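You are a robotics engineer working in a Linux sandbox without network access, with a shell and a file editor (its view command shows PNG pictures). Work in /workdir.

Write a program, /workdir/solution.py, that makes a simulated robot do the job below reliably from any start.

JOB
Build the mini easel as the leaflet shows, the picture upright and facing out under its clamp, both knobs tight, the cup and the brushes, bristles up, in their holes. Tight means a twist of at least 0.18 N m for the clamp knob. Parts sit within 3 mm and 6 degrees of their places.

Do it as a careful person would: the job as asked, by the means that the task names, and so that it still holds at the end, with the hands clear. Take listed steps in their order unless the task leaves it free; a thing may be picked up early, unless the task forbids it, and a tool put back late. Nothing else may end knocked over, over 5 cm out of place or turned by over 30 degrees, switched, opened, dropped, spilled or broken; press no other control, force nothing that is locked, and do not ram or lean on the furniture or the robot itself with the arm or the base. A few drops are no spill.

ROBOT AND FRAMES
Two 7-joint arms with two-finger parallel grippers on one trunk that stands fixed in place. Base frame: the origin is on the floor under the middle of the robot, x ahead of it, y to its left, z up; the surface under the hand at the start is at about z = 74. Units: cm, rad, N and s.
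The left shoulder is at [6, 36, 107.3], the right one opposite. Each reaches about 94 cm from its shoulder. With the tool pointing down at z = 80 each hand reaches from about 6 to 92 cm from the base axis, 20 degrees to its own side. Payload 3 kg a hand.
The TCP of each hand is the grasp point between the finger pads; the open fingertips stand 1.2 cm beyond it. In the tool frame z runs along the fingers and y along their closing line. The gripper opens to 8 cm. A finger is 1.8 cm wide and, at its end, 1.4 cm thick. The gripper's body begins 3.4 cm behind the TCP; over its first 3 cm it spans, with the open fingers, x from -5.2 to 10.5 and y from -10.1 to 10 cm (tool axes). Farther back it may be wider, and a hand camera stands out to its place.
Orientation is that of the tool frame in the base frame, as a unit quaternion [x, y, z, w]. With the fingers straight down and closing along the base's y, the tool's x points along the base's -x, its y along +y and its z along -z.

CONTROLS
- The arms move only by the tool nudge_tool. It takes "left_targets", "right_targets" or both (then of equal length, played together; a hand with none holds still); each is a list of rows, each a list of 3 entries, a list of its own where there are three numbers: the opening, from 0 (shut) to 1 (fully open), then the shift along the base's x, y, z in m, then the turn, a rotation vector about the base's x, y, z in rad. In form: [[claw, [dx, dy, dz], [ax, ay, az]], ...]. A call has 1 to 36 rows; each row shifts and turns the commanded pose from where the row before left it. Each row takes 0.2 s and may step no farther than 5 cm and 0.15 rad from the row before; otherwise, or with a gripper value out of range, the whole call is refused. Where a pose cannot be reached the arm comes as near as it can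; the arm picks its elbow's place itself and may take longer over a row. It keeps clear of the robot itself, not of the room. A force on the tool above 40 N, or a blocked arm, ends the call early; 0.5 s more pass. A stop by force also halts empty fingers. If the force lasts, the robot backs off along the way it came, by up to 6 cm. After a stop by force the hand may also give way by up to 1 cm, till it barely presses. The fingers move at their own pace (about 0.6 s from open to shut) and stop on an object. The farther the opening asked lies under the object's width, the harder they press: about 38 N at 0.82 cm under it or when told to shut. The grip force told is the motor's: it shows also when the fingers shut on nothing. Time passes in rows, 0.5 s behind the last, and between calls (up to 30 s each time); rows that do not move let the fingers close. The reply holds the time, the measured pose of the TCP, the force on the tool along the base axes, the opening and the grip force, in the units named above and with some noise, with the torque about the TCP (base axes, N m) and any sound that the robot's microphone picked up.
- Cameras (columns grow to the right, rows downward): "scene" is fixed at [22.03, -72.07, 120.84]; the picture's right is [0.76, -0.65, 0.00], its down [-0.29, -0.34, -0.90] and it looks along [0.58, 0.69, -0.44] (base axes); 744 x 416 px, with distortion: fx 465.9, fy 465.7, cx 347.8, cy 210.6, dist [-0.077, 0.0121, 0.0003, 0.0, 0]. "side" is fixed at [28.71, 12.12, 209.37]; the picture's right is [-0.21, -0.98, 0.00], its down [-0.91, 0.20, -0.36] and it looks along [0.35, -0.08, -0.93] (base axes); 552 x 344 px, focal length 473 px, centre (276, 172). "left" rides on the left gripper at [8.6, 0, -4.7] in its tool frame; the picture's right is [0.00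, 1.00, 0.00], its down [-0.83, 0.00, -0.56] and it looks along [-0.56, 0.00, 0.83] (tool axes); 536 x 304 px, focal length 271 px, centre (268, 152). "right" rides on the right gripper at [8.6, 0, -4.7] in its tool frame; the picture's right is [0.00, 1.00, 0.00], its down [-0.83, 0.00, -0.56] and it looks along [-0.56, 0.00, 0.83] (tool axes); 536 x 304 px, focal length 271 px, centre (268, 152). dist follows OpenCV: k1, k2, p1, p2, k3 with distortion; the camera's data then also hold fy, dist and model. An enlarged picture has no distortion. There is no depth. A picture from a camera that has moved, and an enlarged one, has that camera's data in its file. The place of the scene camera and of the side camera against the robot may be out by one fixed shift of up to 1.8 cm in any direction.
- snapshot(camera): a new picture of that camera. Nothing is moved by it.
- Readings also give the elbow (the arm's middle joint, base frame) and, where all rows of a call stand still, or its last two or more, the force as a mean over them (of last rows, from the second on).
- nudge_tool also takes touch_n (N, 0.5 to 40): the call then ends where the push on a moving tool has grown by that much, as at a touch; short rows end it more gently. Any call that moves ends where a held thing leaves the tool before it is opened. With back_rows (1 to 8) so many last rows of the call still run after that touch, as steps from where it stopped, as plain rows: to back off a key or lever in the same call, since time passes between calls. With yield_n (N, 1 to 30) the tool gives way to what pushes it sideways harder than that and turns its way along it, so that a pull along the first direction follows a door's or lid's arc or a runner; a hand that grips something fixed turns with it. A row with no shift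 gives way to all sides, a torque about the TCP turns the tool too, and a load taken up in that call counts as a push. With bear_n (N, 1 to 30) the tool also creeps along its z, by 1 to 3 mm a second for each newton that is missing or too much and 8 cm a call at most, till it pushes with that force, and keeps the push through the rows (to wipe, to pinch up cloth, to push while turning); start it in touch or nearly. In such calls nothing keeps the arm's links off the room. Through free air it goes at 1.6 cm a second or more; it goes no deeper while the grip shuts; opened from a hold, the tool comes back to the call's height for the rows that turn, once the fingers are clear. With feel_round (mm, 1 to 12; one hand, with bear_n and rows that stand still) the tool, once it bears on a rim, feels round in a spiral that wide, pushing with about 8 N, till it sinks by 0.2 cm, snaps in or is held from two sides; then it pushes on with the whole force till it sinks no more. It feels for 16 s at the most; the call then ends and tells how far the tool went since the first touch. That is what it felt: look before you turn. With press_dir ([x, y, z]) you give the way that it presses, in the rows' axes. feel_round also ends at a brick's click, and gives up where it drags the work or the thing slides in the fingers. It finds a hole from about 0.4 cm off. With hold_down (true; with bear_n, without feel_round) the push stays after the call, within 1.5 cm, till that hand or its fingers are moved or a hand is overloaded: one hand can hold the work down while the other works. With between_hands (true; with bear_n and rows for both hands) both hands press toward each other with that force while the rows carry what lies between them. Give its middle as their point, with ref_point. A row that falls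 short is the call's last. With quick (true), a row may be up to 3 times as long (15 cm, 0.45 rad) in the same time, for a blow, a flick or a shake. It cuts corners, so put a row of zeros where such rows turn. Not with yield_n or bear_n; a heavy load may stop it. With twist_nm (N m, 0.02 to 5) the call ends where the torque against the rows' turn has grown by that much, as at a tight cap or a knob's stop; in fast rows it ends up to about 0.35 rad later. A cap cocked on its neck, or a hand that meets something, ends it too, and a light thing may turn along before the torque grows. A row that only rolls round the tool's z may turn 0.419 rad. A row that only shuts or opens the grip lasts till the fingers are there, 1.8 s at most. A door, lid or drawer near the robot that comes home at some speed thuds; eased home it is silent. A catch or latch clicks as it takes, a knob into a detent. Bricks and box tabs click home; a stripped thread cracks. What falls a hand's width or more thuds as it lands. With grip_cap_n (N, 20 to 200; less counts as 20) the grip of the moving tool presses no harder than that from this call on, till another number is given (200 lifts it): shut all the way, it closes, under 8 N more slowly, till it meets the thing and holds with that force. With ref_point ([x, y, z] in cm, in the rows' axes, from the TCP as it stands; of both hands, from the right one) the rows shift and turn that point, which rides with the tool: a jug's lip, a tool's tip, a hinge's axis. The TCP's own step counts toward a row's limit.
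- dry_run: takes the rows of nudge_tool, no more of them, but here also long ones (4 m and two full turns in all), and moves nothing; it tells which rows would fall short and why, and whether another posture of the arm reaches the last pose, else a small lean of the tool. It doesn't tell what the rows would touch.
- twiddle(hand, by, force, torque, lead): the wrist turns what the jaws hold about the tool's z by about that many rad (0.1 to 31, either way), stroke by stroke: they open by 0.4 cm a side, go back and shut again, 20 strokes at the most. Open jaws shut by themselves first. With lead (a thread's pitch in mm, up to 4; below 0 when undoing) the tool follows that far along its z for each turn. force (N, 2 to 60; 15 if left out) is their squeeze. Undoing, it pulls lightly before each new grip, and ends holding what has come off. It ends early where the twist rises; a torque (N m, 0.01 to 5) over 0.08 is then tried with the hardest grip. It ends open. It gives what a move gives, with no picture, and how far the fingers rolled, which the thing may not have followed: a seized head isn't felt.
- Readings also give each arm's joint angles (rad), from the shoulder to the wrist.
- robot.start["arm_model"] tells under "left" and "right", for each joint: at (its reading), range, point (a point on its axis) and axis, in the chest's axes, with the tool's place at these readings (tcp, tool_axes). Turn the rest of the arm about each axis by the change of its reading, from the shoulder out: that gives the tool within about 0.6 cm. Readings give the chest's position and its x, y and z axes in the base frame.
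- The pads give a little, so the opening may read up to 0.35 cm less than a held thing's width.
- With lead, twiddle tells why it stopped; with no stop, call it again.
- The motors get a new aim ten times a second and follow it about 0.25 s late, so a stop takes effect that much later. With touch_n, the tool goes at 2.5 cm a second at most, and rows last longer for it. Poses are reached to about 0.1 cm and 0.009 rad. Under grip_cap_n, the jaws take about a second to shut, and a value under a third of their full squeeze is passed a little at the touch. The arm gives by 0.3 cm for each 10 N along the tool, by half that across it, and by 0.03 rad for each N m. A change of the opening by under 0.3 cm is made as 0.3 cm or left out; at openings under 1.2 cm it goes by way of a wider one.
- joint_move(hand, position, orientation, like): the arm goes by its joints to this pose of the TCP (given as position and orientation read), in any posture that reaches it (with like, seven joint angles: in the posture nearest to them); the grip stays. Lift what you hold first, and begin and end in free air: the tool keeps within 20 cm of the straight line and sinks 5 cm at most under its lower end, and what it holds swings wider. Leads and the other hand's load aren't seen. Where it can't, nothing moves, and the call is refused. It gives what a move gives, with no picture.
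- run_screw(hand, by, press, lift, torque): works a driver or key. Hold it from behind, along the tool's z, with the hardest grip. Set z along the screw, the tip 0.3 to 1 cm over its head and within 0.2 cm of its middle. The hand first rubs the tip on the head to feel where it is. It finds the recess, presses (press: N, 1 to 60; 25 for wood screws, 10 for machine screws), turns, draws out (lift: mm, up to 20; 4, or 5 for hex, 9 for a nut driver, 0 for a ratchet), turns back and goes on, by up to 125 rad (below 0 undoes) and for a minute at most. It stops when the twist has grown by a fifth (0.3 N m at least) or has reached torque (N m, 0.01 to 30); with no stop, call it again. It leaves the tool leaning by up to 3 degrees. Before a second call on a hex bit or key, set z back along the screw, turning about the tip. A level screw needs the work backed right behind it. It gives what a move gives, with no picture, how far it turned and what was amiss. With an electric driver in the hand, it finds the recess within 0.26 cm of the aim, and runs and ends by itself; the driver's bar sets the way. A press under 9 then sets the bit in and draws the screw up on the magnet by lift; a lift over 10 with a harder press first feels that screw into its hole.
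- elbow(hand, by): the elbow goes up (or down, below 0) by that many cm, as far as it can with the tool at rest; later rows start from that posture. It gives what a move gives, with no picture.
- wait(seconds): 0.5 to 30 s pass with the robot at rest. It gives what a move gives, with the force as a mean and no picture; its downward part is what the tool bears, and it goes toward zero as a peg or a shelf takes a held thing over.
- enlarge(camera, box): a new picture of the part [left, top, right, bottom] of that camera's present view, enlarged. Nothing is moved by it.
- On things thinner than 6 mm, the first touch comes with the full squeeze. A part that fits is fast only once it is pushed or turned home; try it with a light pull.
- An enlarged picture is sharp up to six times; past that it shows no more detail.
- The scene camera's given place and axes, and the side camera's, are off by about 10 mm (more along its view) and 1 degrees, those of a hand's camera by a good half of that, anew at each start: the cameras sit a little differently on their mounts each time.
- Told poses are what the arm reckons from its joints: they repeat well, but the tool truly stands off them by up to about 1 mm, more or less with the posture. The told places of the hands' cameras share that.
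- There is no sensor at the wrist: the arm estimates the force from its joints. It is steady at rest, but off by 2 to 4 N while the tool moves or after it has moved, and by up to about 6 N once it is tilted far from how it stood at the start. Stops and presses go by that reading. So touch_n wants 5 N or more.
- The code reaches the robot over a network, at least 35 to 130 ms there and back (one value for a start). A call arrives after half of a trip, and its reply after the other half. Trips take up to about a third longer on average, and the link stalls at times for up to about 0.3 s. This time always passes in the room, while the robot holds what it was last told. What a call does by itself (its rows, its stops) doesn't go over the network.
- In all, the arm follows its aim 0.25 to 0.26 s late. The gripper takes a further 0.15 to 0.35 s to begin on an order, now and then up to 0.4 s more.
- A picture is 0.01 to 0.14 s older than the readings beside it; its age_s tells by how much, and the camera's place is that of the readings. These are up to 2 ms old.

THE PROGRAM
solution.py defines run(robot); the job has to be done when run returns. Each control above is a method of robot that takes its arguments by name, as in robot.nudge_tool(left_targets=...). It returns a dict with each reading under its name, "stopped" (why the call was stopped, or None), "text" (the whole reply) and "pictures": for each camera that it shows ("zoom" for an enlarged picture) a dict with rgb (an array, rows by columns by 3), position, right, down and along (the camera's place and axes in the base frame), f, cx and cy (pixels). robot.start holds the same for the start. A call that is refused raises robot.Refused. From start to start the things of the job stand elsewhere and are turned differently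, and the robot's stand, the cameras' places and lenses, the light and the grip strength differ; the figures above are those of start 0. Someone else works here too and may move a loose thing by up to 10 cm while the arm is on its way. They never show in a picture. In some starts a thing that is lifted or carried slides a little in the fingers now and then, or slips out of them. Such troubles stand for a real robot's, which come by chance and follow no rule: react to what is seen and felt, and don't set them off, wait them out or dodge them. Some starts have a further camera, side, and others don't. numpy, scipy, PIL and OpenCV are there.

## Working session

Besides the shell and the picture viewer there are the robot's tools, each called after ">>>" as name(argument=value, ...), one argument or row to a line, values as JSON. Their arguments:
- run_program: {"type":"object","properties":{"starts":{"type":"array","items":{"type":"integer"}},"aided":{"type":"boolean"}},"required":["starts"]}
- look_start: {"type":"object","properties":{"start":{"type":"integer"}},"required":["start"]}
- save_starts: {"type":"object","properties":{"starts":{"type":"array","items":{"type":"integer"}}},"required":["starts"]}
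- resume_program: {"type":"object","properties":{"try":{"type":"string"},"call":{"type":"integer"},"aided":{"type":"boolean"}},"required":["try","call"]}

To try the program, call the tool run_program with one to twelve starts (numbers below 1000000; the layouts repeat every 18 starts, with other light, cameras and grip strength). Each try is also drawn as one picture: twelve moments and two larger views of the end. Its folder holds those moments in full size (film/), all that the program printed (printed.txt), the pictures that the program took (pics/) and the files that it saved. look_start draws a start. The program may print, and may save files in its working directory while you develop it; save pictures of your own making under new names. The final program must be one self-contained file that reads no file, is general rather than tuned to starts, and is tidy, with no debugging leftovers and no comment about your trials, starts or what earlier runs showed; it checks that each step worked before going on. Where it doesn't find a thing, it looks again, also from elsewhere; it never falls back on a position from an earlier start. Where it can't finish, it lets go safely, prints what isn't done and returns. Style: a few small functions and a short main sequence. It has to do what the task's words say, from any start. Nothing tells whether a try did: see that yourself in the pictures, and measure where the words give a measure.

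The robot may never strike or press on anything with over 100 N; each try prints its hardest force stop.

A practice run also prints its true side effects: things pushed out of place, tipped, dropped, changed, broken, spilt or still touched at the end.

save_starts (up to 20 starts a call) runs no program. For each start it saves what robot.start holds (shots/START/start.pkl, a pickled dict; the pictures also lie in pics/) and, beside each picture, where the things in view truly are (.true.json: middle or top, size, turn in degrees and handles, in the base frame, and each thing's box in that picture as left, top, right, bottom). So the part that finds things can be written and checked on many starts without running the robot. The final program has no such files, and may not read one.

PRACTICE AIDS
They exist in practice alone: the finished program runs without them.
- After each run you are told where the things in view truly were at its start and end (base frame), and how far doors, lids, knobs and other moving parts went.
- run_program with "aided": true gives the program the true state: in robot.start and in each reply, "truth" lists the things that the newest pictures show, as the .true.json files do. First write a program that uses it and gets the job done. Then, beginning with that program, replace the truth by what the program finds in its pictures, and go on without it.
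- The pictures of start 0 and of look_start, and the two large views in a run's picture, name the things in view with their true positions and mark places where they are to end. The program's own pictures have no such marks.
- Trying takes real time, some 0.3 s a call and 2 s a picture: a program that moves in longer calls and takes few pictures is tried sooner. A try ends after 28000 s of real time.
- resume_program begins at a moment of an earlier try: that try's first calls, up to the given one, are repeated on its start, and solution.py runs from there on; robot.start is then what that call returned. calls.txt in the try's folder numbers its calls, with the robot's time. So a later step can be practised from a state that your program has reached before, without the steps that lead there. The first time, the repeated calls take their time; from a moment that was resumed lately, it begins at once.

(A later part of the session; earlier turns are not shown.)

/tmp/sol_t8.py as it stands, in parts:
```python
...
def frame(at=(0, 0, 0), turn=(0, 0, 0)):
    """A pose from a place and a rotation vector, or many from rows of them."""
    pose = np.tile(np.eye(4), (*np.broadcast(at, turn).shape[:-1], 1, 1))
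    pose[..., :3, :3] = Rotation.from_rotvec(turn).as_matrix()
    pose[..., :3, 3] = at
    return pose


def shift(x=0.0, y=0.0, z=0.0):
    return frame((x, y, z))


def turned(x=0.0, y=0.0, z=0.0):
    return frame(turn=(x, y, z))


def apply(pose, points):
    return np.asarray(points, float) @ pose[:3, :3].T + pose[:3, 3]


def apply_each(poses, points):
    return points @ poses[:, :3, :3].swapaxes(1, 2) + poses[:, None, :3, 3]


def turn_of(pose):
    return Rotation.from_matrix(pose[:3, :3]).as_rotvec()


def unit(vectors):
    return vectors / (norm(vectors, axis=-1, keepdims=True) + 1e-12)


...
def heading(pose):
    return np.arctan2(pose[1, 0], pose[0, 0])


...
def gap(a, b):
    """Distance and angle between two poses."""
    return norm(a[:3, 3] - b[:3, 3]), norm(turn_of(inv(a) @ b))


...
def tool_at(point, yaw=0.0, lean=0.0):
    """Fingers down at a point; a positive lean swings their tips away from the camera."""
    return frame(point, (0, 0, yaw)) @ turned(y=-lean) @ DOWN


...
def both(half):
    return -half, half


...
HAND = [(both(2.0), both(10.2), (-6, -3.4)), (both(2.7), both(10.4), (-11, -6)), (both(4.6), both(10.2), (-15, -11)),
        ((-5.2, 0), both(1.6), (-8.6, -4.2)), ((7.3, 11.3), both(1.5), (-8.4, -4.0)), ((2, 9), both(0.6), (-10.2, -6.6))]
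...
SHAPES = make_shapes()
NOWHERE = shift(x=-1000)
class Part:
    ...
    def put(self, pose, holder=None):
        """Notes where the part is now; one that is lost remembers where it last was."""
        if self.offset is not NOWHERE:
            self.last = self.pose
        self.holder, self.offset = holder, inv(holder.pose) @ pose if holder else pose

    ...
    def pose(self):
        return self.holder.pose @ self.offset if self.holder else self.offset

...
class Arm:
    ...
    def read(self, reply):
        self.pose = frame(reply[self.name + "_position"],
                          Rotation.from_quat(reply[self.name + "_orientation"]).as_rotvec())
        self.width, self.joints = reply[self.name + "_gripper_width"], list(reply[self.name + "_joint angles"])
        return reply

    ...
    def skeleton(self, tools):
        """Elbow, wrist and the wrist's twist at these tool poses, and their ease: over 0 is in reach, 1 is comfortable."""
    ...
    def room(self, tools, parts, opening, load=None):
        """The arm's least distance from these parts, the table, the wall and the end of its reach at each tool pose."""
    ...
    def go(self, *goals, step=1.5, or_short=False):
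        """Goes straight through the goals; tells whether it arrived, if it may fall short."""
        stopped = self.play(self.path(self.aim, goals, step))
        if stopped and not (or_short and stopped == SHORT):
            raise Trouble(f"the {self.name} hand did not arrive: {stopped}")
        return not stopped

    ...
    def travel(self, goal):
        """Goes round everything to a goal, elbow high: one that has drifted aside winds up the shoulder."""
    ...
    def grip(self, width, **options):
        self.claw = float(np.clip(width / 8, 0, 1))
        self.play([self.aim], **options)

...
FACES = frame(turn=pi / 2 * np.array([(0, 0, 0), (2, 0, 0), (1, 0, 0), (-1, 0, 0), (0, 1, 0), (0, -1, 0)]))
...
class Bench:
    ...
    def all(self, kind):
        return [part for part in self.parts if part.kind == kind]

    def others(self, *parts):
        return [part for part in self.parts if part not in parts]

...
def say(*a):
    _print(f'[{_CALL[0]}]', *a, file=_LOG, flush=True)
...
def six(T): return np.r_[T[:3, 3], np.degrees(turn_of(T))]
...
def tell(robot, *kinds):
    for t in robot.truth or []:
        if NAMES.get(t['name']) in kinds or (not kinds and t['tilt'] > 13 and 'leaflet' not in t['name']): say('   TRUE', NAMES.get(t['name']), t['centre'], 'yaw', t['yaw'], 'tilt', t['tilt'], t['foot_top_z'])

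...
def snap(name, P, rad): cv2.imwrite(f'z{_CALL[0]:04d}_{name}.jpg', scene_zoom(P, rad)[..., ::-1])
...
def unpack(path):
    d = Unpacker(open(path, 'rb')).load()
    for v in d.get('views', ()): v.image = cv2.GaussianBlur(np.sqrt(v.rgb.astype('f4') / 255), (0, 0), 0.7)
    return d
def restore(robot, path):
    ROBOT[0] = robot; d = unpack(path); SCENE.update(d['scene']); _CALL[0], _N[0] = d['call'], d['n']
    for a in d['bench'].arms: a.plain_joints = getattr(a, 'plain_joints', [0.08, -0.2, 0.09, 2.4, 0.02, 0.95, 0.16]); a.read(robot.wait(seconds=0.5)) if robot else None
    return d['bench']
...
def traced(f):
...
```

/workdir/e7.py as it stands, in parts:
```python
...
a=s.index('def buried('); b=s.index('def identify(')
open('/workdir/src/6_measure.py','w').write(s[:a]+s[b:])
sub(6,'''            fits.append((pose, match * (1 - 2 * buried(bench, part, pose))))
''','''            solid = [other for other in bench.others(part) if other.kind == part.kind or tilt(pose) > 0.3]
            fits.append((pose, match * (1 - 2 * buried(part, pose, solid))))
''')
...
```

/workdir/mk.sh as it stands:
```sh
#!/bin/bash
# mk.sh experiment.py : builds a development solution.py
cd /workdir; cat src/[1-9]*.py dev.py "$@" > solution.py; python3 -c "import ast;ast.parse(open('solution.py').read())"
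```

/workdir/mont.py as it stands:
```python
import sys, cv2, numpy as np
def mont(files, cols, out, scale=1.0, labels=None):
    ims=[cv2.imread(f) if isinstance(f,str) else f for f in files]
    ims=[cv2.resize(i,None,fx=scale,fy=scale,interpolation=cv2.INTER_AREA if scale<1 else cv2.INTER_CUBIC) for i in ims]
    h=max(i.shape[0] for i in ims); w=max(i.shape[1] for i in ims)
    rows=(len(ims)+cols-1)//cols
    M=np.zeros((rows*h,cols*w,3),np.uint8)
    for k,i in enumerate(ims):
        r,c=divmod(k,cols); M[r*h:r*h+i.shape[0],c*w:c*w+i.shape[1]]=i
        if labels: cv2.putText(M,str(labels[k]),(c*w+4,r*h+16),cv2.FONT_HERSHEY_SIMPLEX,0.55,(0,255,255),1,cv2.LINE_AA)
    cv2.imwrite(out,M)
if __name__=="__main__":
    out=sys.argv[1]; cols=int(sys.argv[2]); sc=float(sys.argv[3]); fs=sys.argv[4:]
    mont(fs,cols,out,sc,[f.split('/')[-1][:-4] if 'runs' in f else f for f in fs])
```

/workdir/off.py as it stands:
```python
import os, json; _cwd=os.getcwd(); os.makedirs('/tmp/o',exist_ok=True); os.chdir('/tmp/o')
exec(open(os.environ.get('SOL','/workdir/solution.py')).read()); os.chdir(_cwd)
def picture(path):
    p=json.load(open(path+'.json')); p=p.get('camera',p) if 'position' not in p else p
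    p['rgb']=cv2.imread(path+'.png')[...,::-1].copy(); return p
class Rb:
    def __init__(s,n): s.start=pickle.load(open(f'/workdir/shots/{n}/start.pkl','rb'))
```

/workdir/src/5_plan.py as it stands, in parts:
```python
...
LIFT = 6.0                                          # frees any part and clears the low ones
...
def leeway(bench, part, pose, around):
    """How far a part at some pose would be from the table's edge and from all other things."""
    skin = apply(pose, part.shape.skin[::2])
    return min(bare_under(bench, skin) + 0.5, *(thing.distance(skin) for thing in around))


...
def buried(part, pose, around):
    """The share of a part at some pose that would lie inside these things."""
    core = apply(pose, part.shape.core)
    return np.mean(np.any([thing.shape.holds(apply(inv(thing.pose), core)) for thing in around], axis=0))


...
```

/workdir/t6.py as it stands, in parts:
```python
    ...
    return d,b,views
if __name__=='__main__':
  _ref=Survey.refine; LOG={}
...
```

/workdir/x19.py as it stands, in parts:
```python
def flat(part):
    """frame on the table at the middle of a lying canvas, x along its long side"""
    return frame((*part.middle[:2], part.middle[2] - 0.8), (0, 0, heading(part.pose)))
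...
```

```bash
cd /workdir && tail -9 runs/067_start131/log.txt | cut -c1-220; tail -2 runs/067_start131/calls.txt; cat > x25.py <<'E'
def both_play(bench, paths, **options):
    rows = {}
    for arm, poses in zip(bench.arms, paths): rows |= arm.rows(list(poses))
    reply = ROBOT[0].nudge_tool(**rows, **options)
    for arm, poses in zip(bench.arms, paths): arm.read(reply); arm.aim = arm.pose
    say('both', options, reply['stopped'], *[np.r_[a.pose[:3, 3], a.force] for a in bench.arms])
def look(name, P):
    snap(name, P, 16); r = ROBOT[0].snapshot(camera='scene'); tell(ROBOT[0], 'canvas')
def run(robot):
    bench = restore(robot, '/workdir/runs/067_start131/flat.pkl'); part = bench.all('canvas')[0]
    for arm in bench.arms: arm.aim = arm.pose
    P = part.pose; ends = []
    for arm in bench.arms:
        s = arm.side
        out = unit(apply(P, [(7.5, 0, 0)])[0] - P[:3, 3]); out = out * np.sign(out[1]) * s
        contact = apply(P, (0, 0, 9.6)) + 7.5 * out; contact[2] = 74
        tool = tool_at((0, 0, 0), -s * (pi / 2 - YAW), LEAN)
        tips = apply(tool, list(product(both(0.9), both(1.4), (1.2,))))
        tip = tips[np.argmin(tips @ out)]
        tool = shift(*(contact - tip * (1, 1, 0))) @ shift(z=0.15 - tips[:, 2].min()) @ tool
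        say(arm.name, six(tool), tool[:3, 2], 'ease', arm.skeleton(tool[None]).ease, 'tip height', apply(tool, (0, 0, 0))[2] + tip[2] - 74)
        arm.grip(0); arm.travel(shift(*(1.5 * out + (0, 0, 5))) @ tool); arm.go(shift(*1.0 * out) @ tool); ends.append((tool, out))
    look('a', part.middle)
    both_play(bench, [[shift(*(-0.25 * k * out)) @ arm.aim for k in (1, 2, 3)] for arm, (tool, out) in zip(bench.arms, ends)])
    both_play(bench, [[arm.aim] * 8 for arm in bench.arms], between_hands=True, bear_n=FORCE)
    look('b', part.middle)
    hinge = frame(apply(P, (0, 0, 0)) * (1, 1, 0) + (0, 0, 74)); axis = np.cross(P[:3, 2], (0, 0, 1)); middle = apply(P, (0, 0, 9.6))
    for stage in range(2):
        moves = [hinge @ frame(turn=axis * a) @ inv(hinge) for a in np.linspace(0, pi / 4, 10) + stage * pi / 4]
        steps = [apply(m, middle) - apply(moves[0], middle) for m in moves[1:]]
        both_play(bench, [[shift(*s) @ arm.aim for s in steps] for arm in bench.arms], between_hands=True, bear_n=FORCE)
        look('c%d' % stage, part.middle + (0, 0, 4))
YAW, LEAN, FORCE = 0.35, -0.35, 6
run = traced(run)
E
./mk.sh x25.py; python3 - <<'E'
exec(open('/workdir/off.py').read())
print(tool_at((0,0,0), -pi/2, -0.35)[:3,:3], tool_at((0,0,0), -pi/2, 0.35)[:3,:3])
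E
```

```text
[116]   fit#1 canvas  1.00/55 0.41/18 0.51/29 0.89/53 0.92/46 0.92/44 0.91/42 moved [-0.11  0.07  0.   -0.09 -0.1   0.1 ] at [ 70.87 -14.87  74.6 ]
[120]   width 1.56 F [-0.7 -0.8  0.6]
[121] weight [-0.4 -0.4 -0.7]
[178] found [('base', 68.1, 18.2, -178), ('spacer', 43.9, 36.9, -143), ('spacer', 50.1, 17.7, -107), ('ledge', 58.5, 40.4, 76), ('canvas', -1000.0, 0.0, 0), ('clamp', 61.7, -13.0, -90), ('rail', 50.9, -22.2, -81), ('knob
[202] INSPECT 30 guesses 6 views [49.73 -3.94 75.05] -> canvas at [49.7 -4.1 74.7] tilt 90 [([49.8, -4.1, 74.8], 90)] fits 0.52/257 0.47/200
[229] INSPECT 1 guesses 6 views [72.25  4.68 76.4 ] -> cup at [72.1  4.9 76.4] tilt 0 [([72.1, 4.9, 76.4], 0)] fits 0.82/414 0.22/-89
[229] canvas at [49.7 -4.1 74.7] tilt 90 [ 44.23  -4.    74.75 -68.95  69.89 -69.85]
[229]    TRUE canvas [49.8, -4.1, 74.8] yaw -90.0 tilt 90 [74.0, 75.6]
[231] SAVED flat
230 384.9 s wait
231 386.0 s wait
[[-0.    1.   -0.  ]
 [ 0.94  0.    0.34]
 [ 0.34  0.   -0.94]] [[-0.    1.    0.  ]
 [ 0.94  0.   -0.34]
 [-0.34  0.   -0.94]]
```

```bash
cd /workdir && sed -i 's/^YAW, LEAN, FORCE = .*/YAW, LEAN, FORCE = 0.3, 0.25, 6/' x25.py && ./mk.sh x25.py
```

```text
(no output)
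```

>>> resume_program(
  try="067_start131",
  call=231,
  aided=true,
)

```text
start 131: the program ran to its end; ended at 415 s after 24 calls; force stops 0; side effects: easel picture is still touched; picture: runs/068_start131/film.png
truly, at the start (base frame, cm): easel base middle [68.0, 18.3, 76.7], turned -178.0 degrees; easel post middle [78.0, 48.2, 85.7], turned -85.0 degrees; spacer block middle [50.3, 17.5, 75.1], turned -108.0 degrees; stubby brush middle [78.9, 37.7, 81.1], turned -85.0 degrees; easel post middle [78.5, 42.7, 85.7], turned -85.0 degrees; spacer block middle [43.7, 36.8, 75.1], turned -141.0 degrees; stubby brush middle [79.3, 33.2, 81.1], turned -85.0 degrees; canvas ledge middle [58.3, 40.4, 74.9], turned 77.0 degrees; posy canvas middle [70.9, -14.9, 80.1], turned -90.0 degrees; canvas clamp middle [61.6, -13.0, 74.8], turned -90.0 degrees; top rail middle [51.1, -22.3, 74.6], turned 99.0 degrees; dipping cup middle [72.1, 4.9, 76.4], turned 64.0 degrees; clamp knob middle [60.0, 4.5, 74.9], turned 83.0 degrees; clamp knob middle [45.5, 29.5, 74.9], turned -157.0 degrees; canvas holder middle [70.9, -14.9, 75.3], turned -90.0 degrees; easel leaflet middle [89.5, -20.5, 87.3], turned -93.0 degrees
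truly, at the end (base frame, cm): easel base middle [68.0, 18.3, 76.7], turned -178.0 degrees; easel post middle [78.0, 48.2, 85.7], turned -85.0 degrees; spacer block middle [50.3, 17.5, 75.1], turned -108.0 degrees; stubby brush middle [78.9, 37.7, 81.1], turned -85.0 degrees; easel post middle [78.5, 42.7, 85.7], turned -85.0 degrees; spacer block middle [43.7, 36.8, 75.1], turned -141.0 degrees; stubby brush middle [79.3, 33.2, 81.1], turned -85.0 degrees; canvas ledge middle [58.3, 40.4, 74.9], turned 77.0 degrees; posy canvas middle [39.5, -3.9, 83.5], turned -91.0 degrees; canvas clamp middle [61.6, -13.0, 74.8], turned -90.0 degrees; top rail middle [45.2, -24.9, 74.6], turned 102.0 degrees; dipping cup middle [72.1, 4.9, 76.4], turned 64.0 degrees; clamp knob middle [60.0, 4.5, 74.9], turned 83.0 degrees; clamp knob middle [45.5, 29.5, 74.9], turned -157.0 degrees; canvas holder middle [70.9, -14.9, 75.3], turned -89.0 degrees; easel leaflet middle [89.5, -20.5, 87.3], turned -93.0 degrees
```

```bash
cd /workdir && cut -c1-330 runs/068_start131/log.txt; python3 mont.py /tmp/m.png 2 0.8 runs/068_start131/z*.jpg
```

```text
[233] left [ 54.93   4.9   75.54  99.72 135.22 -12.53] [ 0.07 -0.24 -0.97] ease [0.85] tip height 0.5953271266581481
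[238] right [ 54.72 -13.16  75.54 -99.72 135.22  12.53] [ 0.07  0.24 -0.97] ease [0.82] tip height 0.5953271266581481
[245]    TRUE canvas [49.8, -4.1, 74.8] yaw -90.0 tilt 90 [74.0, 75.6]
[246] both {} None [54.97  5.22 75.58  2.7  -1.3   1.1 ] [ 54.67 -13.45  75.54  -0.7   -0.2    0.6 ]
[247] both {'between_hands': True, 'bear_n': 6} None [54.94  4.73 75.58  1.2   5.1   1.4 ] [ 54.76 -13.02  75.56  -1.8   -5.4    0.4 ]
[249]    TRUE canvas [49.8, -4.1, 74.8] yaw -91.0 tilt 90 [74.0, 75.6]
[250] both {'between_hands': True, 'bear_n': 6} None [51.64  4.76 82.04  1.4   4.4  -1.7 ] [ 51.46 -12.94  82.05  -1.1   -7.4    1.6 ]
[252]    TRUE canvas [46.5, -4.0, 81.3] yaw -91.0 tilt 89 [80.4, 82.1]
[253] both {'between_hands': True, 'bear_n': 6} None [44.67  4.86 84.37  3.3   6.8  -1.1 ] [ 44.48 -12.82  84.43  -0.3   -7.3   -0.9 ]
[255]    TRUE canvas [39.5, -3.9, 83.5] yaw -91.0 tilt 89 [82.6, 84.5]
```

View /tmp/m.png

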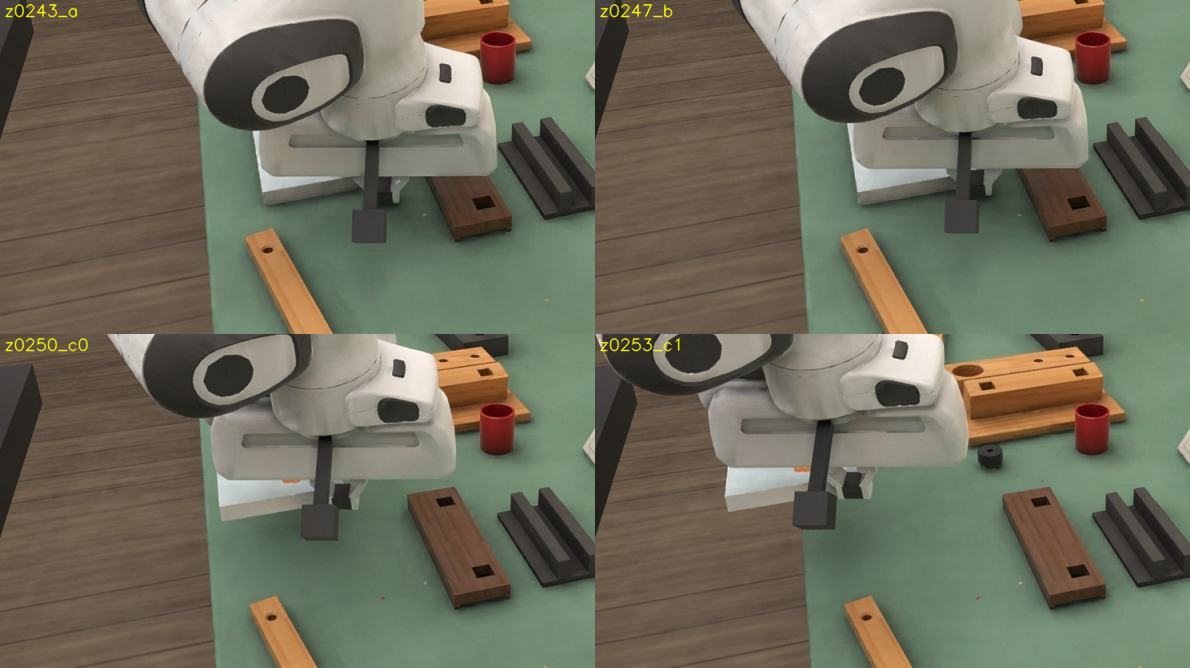

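```bash
cd /workdir; cat > p_pinch.py <<'E'
FINGERTIPS = np.array(list(product(both(0.9), both(1.4), [1.2])))


def presses(arm, pose, point, out, around):
    """Tool poses, in the frame of a canvas at some pose, in which shut fingertips press on a point of its edge."""
    tools = frame(turn=Rotation.random(4000, arm.bench.dice).as_rotvec())
    tips, out = apply_each(tools, FINGERTIPS), pose[:3, :3] @ out
    tools[:, :3, 3] = apply(pose, point) - tips[range(4000), (tips @ out).argmin(1)]
    hand = apply_each(tools, np.vstack([list(product(*box)) for box in HAND])) - apply(pose, SHAPES["canvas"].middle)
    tools = tools[(tools[:, :3, 2] @ out < -0.2) & (tools[:, 2, 2] < -0.5) & ((hand @ out).min(1) > 1)]
    return inv(pose) @ tools[arm.room(tools, around, 0) > 0.6]


def pinches(bench, part, pose):
    """For each edge that a lying canvas could be stood on: that face, and both hands' presses on the two edges beside it."""
    around, half, middle = bench.others(part), np.ptp(part.shape.bounds, axis=1) / 2, part.shape.middle
    for face in FACES[[0, 4, 5, 1]]:
        across, up = face[0, :3] * np.sign(face[0, :3] @ pose[1, :3]), face[2, :3]
        if abs(across @ pose[1, :3]) > 0.5:
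            hands = [presses(arm, pose, middle + half * (arm.side * across + 0.6 * up), arm.side * across, around) for arm in bench.arms]
            if all(map(len, hands)):
                yield face, hands


def standing_up(bench, part):
    """The poses through which both hands take a lying canvas to stand it on an edge, and their grips; or None."""
    around, middle, dice, options = bench.others(part), part.shape.middle, bench.dice, []
    start = part.pose @ frame(middle)
    for face, hands in pinches(bench, part, part.pose):
        height = abs(face[2, :3]) @ np.ptp(part.shape.bounds, axis=1) / 2
        spots = frame(np.c_[dice.uniform((35, -40), (72, 40), (400, 2)), np.full(400, bench.table + height)], dice.uniform(-pi, pi, (400, 1)) * (0, 0, 1)) @ face
        for spot in spots:
            if gap(start, spot)[1] > 1.8 or leeway(bench, part, spot @ frame(-middle), around) < 3:
                continue
            poses = np.array([start, *(shift(z=LIFT) @ frame(share * (spot - start)[:3, 3]) @ start @ frame(turn=share * turn_of(inv(start) @ spot)) for share in np.linspace(0, 1, 5)), spot]) @ frame(-middle)
            merits, grips = [], []
            for arm, tools in zip(bench.arms, hands):
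                tracks = (poses[None] @ tools[:, None]).reshape(-1, 4, 4)
                _, wrist, _, ease = arm.skeleton(tracks)
                apart = arm.side * (wrist[:, 1].reshape(len(tools), -1) - apply_each(poses, middle[None])[:, 0, 1]) 
                ease = np.minimum(ease.reshape(len(tools), -1), (apart - 12) / 6).min(1)
                order = [k for k in np.argsort(-ease)[:4] if ease[k] > 0.05]
                scores = [min(ease[k], arm.room(poses[1:] @ tools[k], around, 0).min() / 2) for k in order]
                merits.append(max(scores, default=0)); grips.append(tools[order[np.argmax(scores)]] if order else None)
                if merits[-1] < 0.05: break
            if min(merits) > 0.05 and min(leeway(bench, part, pose, around) for pose in poses[1:]) > 1:
                options.append((min(merits), poses, grips))
    return max(options, key=lambda option: option[0], default=None)
E
cat > t25.py <<'E'
exec(open('/workdir/off.py').read()); exec(open('/workdir/p_pinch.py').read())
import glob
def falls(b, part, n, dice):
    seat, home, out = b.base.pose @ part.seat, part.pose, []
    while len(out) < n:
        s = dice.random() ** 2.5
        at = (1 - s) * home[:3, 3] + s * (seat[:3, 3] - (3, 0, 0)); side = dice.choice((1, -1))
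        pose = frame((*(at[:2] + dice.normal(0, 2.5, 2)), b.table + 0.8), (0, 0, heading(home) + dice.normal(0, 0.3))) @ turned(x=side * pi / 2) @ shift(z=dice.uniform(0, 3))
        if leeway(b, part, pose, b.others(part)) > 0.2 and buried(part, pose, b.others(part)) == 0: out.append(pose)
    return out
if __name__ == '__main__':
  for f in sorted(glob.glob('runs/06[13]_start*/s6_*.pkl'))[int(sys.argv[1]):int(sys.argv[2])]:
    b = unpack(f)['bench']; part = b.all('canvas')[0]
    if part.fallen or part.offset is NOWHERE: continue
    line = f'{f[5:17]} base {b.base.pose[:2,3].round()} stand {part.pose[:2,3].round()}'; t = time.time()
    for pose in falls(b, part, 4, np.random.default_rng(1)):
        part.put(pose); n = len(list(pinches(b, part, pose))); r = standing_up(b, part)
        line += f' | {part.middle[:2].round()} {n} {r and round(r[0], 2)}'
    print(line, '%.0fs' % (time.time() - t), flush=True)
E
(python3 t25.py 0 10 > /tmp/a.txt 2>&1 &) ; python3 t25.py 10 20 > /tmp/b.txt 2>&1; sleep 5; cat /tmp/a.txt /tmp/b.txt
```

```text
Still running in the background as job /tmp/bash_jobs.1000/14f0cc5367b2 (pid 14121).
```

```bash
cat /tmp/a.txt /tmp/b.txt
```

```text
061_start111 base [58. -8.] stand [ 69. -37.] | [ 73. -23.] 0 None | [ 71. -23.] 0 None | [ 73. -22.] 0 None | [ 74. -21.] 0 None 9s
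061_start112 base [58. -4.] stand [ 66. -28.] | [ 73. -15.] 0 None | [ 73. -11.] 0 None | [ 73. -13.] 0 None | [ 74. -14.] 0 None 12s
061_start113 base [54. 14.] stand [ 71. -15.] | [70.  3.] 0 None | [71.  3.] 0 None | [70. 10.] 0 None | [73. -0.] 0 None 8s
061_start113 base [54. 14.] stand [ 71. -15.] | [70.  3.] 0 None | [71.  3.] 0 None | [70. 10.] 0 None | [73. -0.] 0 None 8s
061_start114 base [54. 14.] stand [ 68. -17.] | [67. -1.] 0 None | [70. -2.] 0 None | [67. -1.] 0 None | [68.  1.] 0 None 12s
061_start115 base [58. -0.] stand [ 76. -31.] | [ 73. -10.] 0 None | [ 73. -11.] 0 None | [ 75. -12.] 0 None | [ 72. -15.] 0 None 8s
061_start116 base [58. -4.] stand [ 68. -33.] | [ 73. -20.] 0 None | [ 71. -19.] 0 None | [ 73. -19.] 0 None | [ 74. -18.] 0 None 9s
061_start117 base [50. 14.] stand [ 73. -19.] | [67. -0.] 0 None | [68. -2.] 0 None | [71. -3.] 0 None | [68. -4.] 0 None 9s
061_start118 base [58.  4.] stand [ 75. -24.] | [ 63. -22.] 1 None | [75. -9.] 0 None | [74. -3.] 0 None | [ 62. -24.] 1 None 8s
061_start119 base [58.  4.] stand [ 66. -23.] | [ 76. -32.] 0 None | [ 77. -26.] 0 None | [75. -1.] 0 None | [ 76. -26.] 0 None 9s
061_start120 base [58. -4.] stand [ 57. -26.] | [ 65. -32.] 0 None | [ 45. -22.] 1 None | [ 45. -23.] 0 None | [ 45. -23.] 0 None 8s
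061_start121 base [58.  4.] stand [ 76. -13.] | [77.  1.] 0 None | [79.  2.] 0 None | [74.  2.] 0 None | [77.  3.] 0 None 10s
061_start122 base [58. -4.] stand [ 82. -19.] | [ 73. -14.] 0 None | [ 72. -15.] 0 None | [ 74. -11.] 0 None | [ 74. -12.] 0 None 8s
063_start0/s base [58.  0.] stand [ 81. -22.] | [78. -5.] 0 None | [76. -0.] 0 None | [81. -7.] 0 None | [82. -5.] 0 None 8s
```

```bash
cd /workdir && pkill -f t25.py; sleep 1; ./mk.sh x10.py
```

```text
(no output)
```

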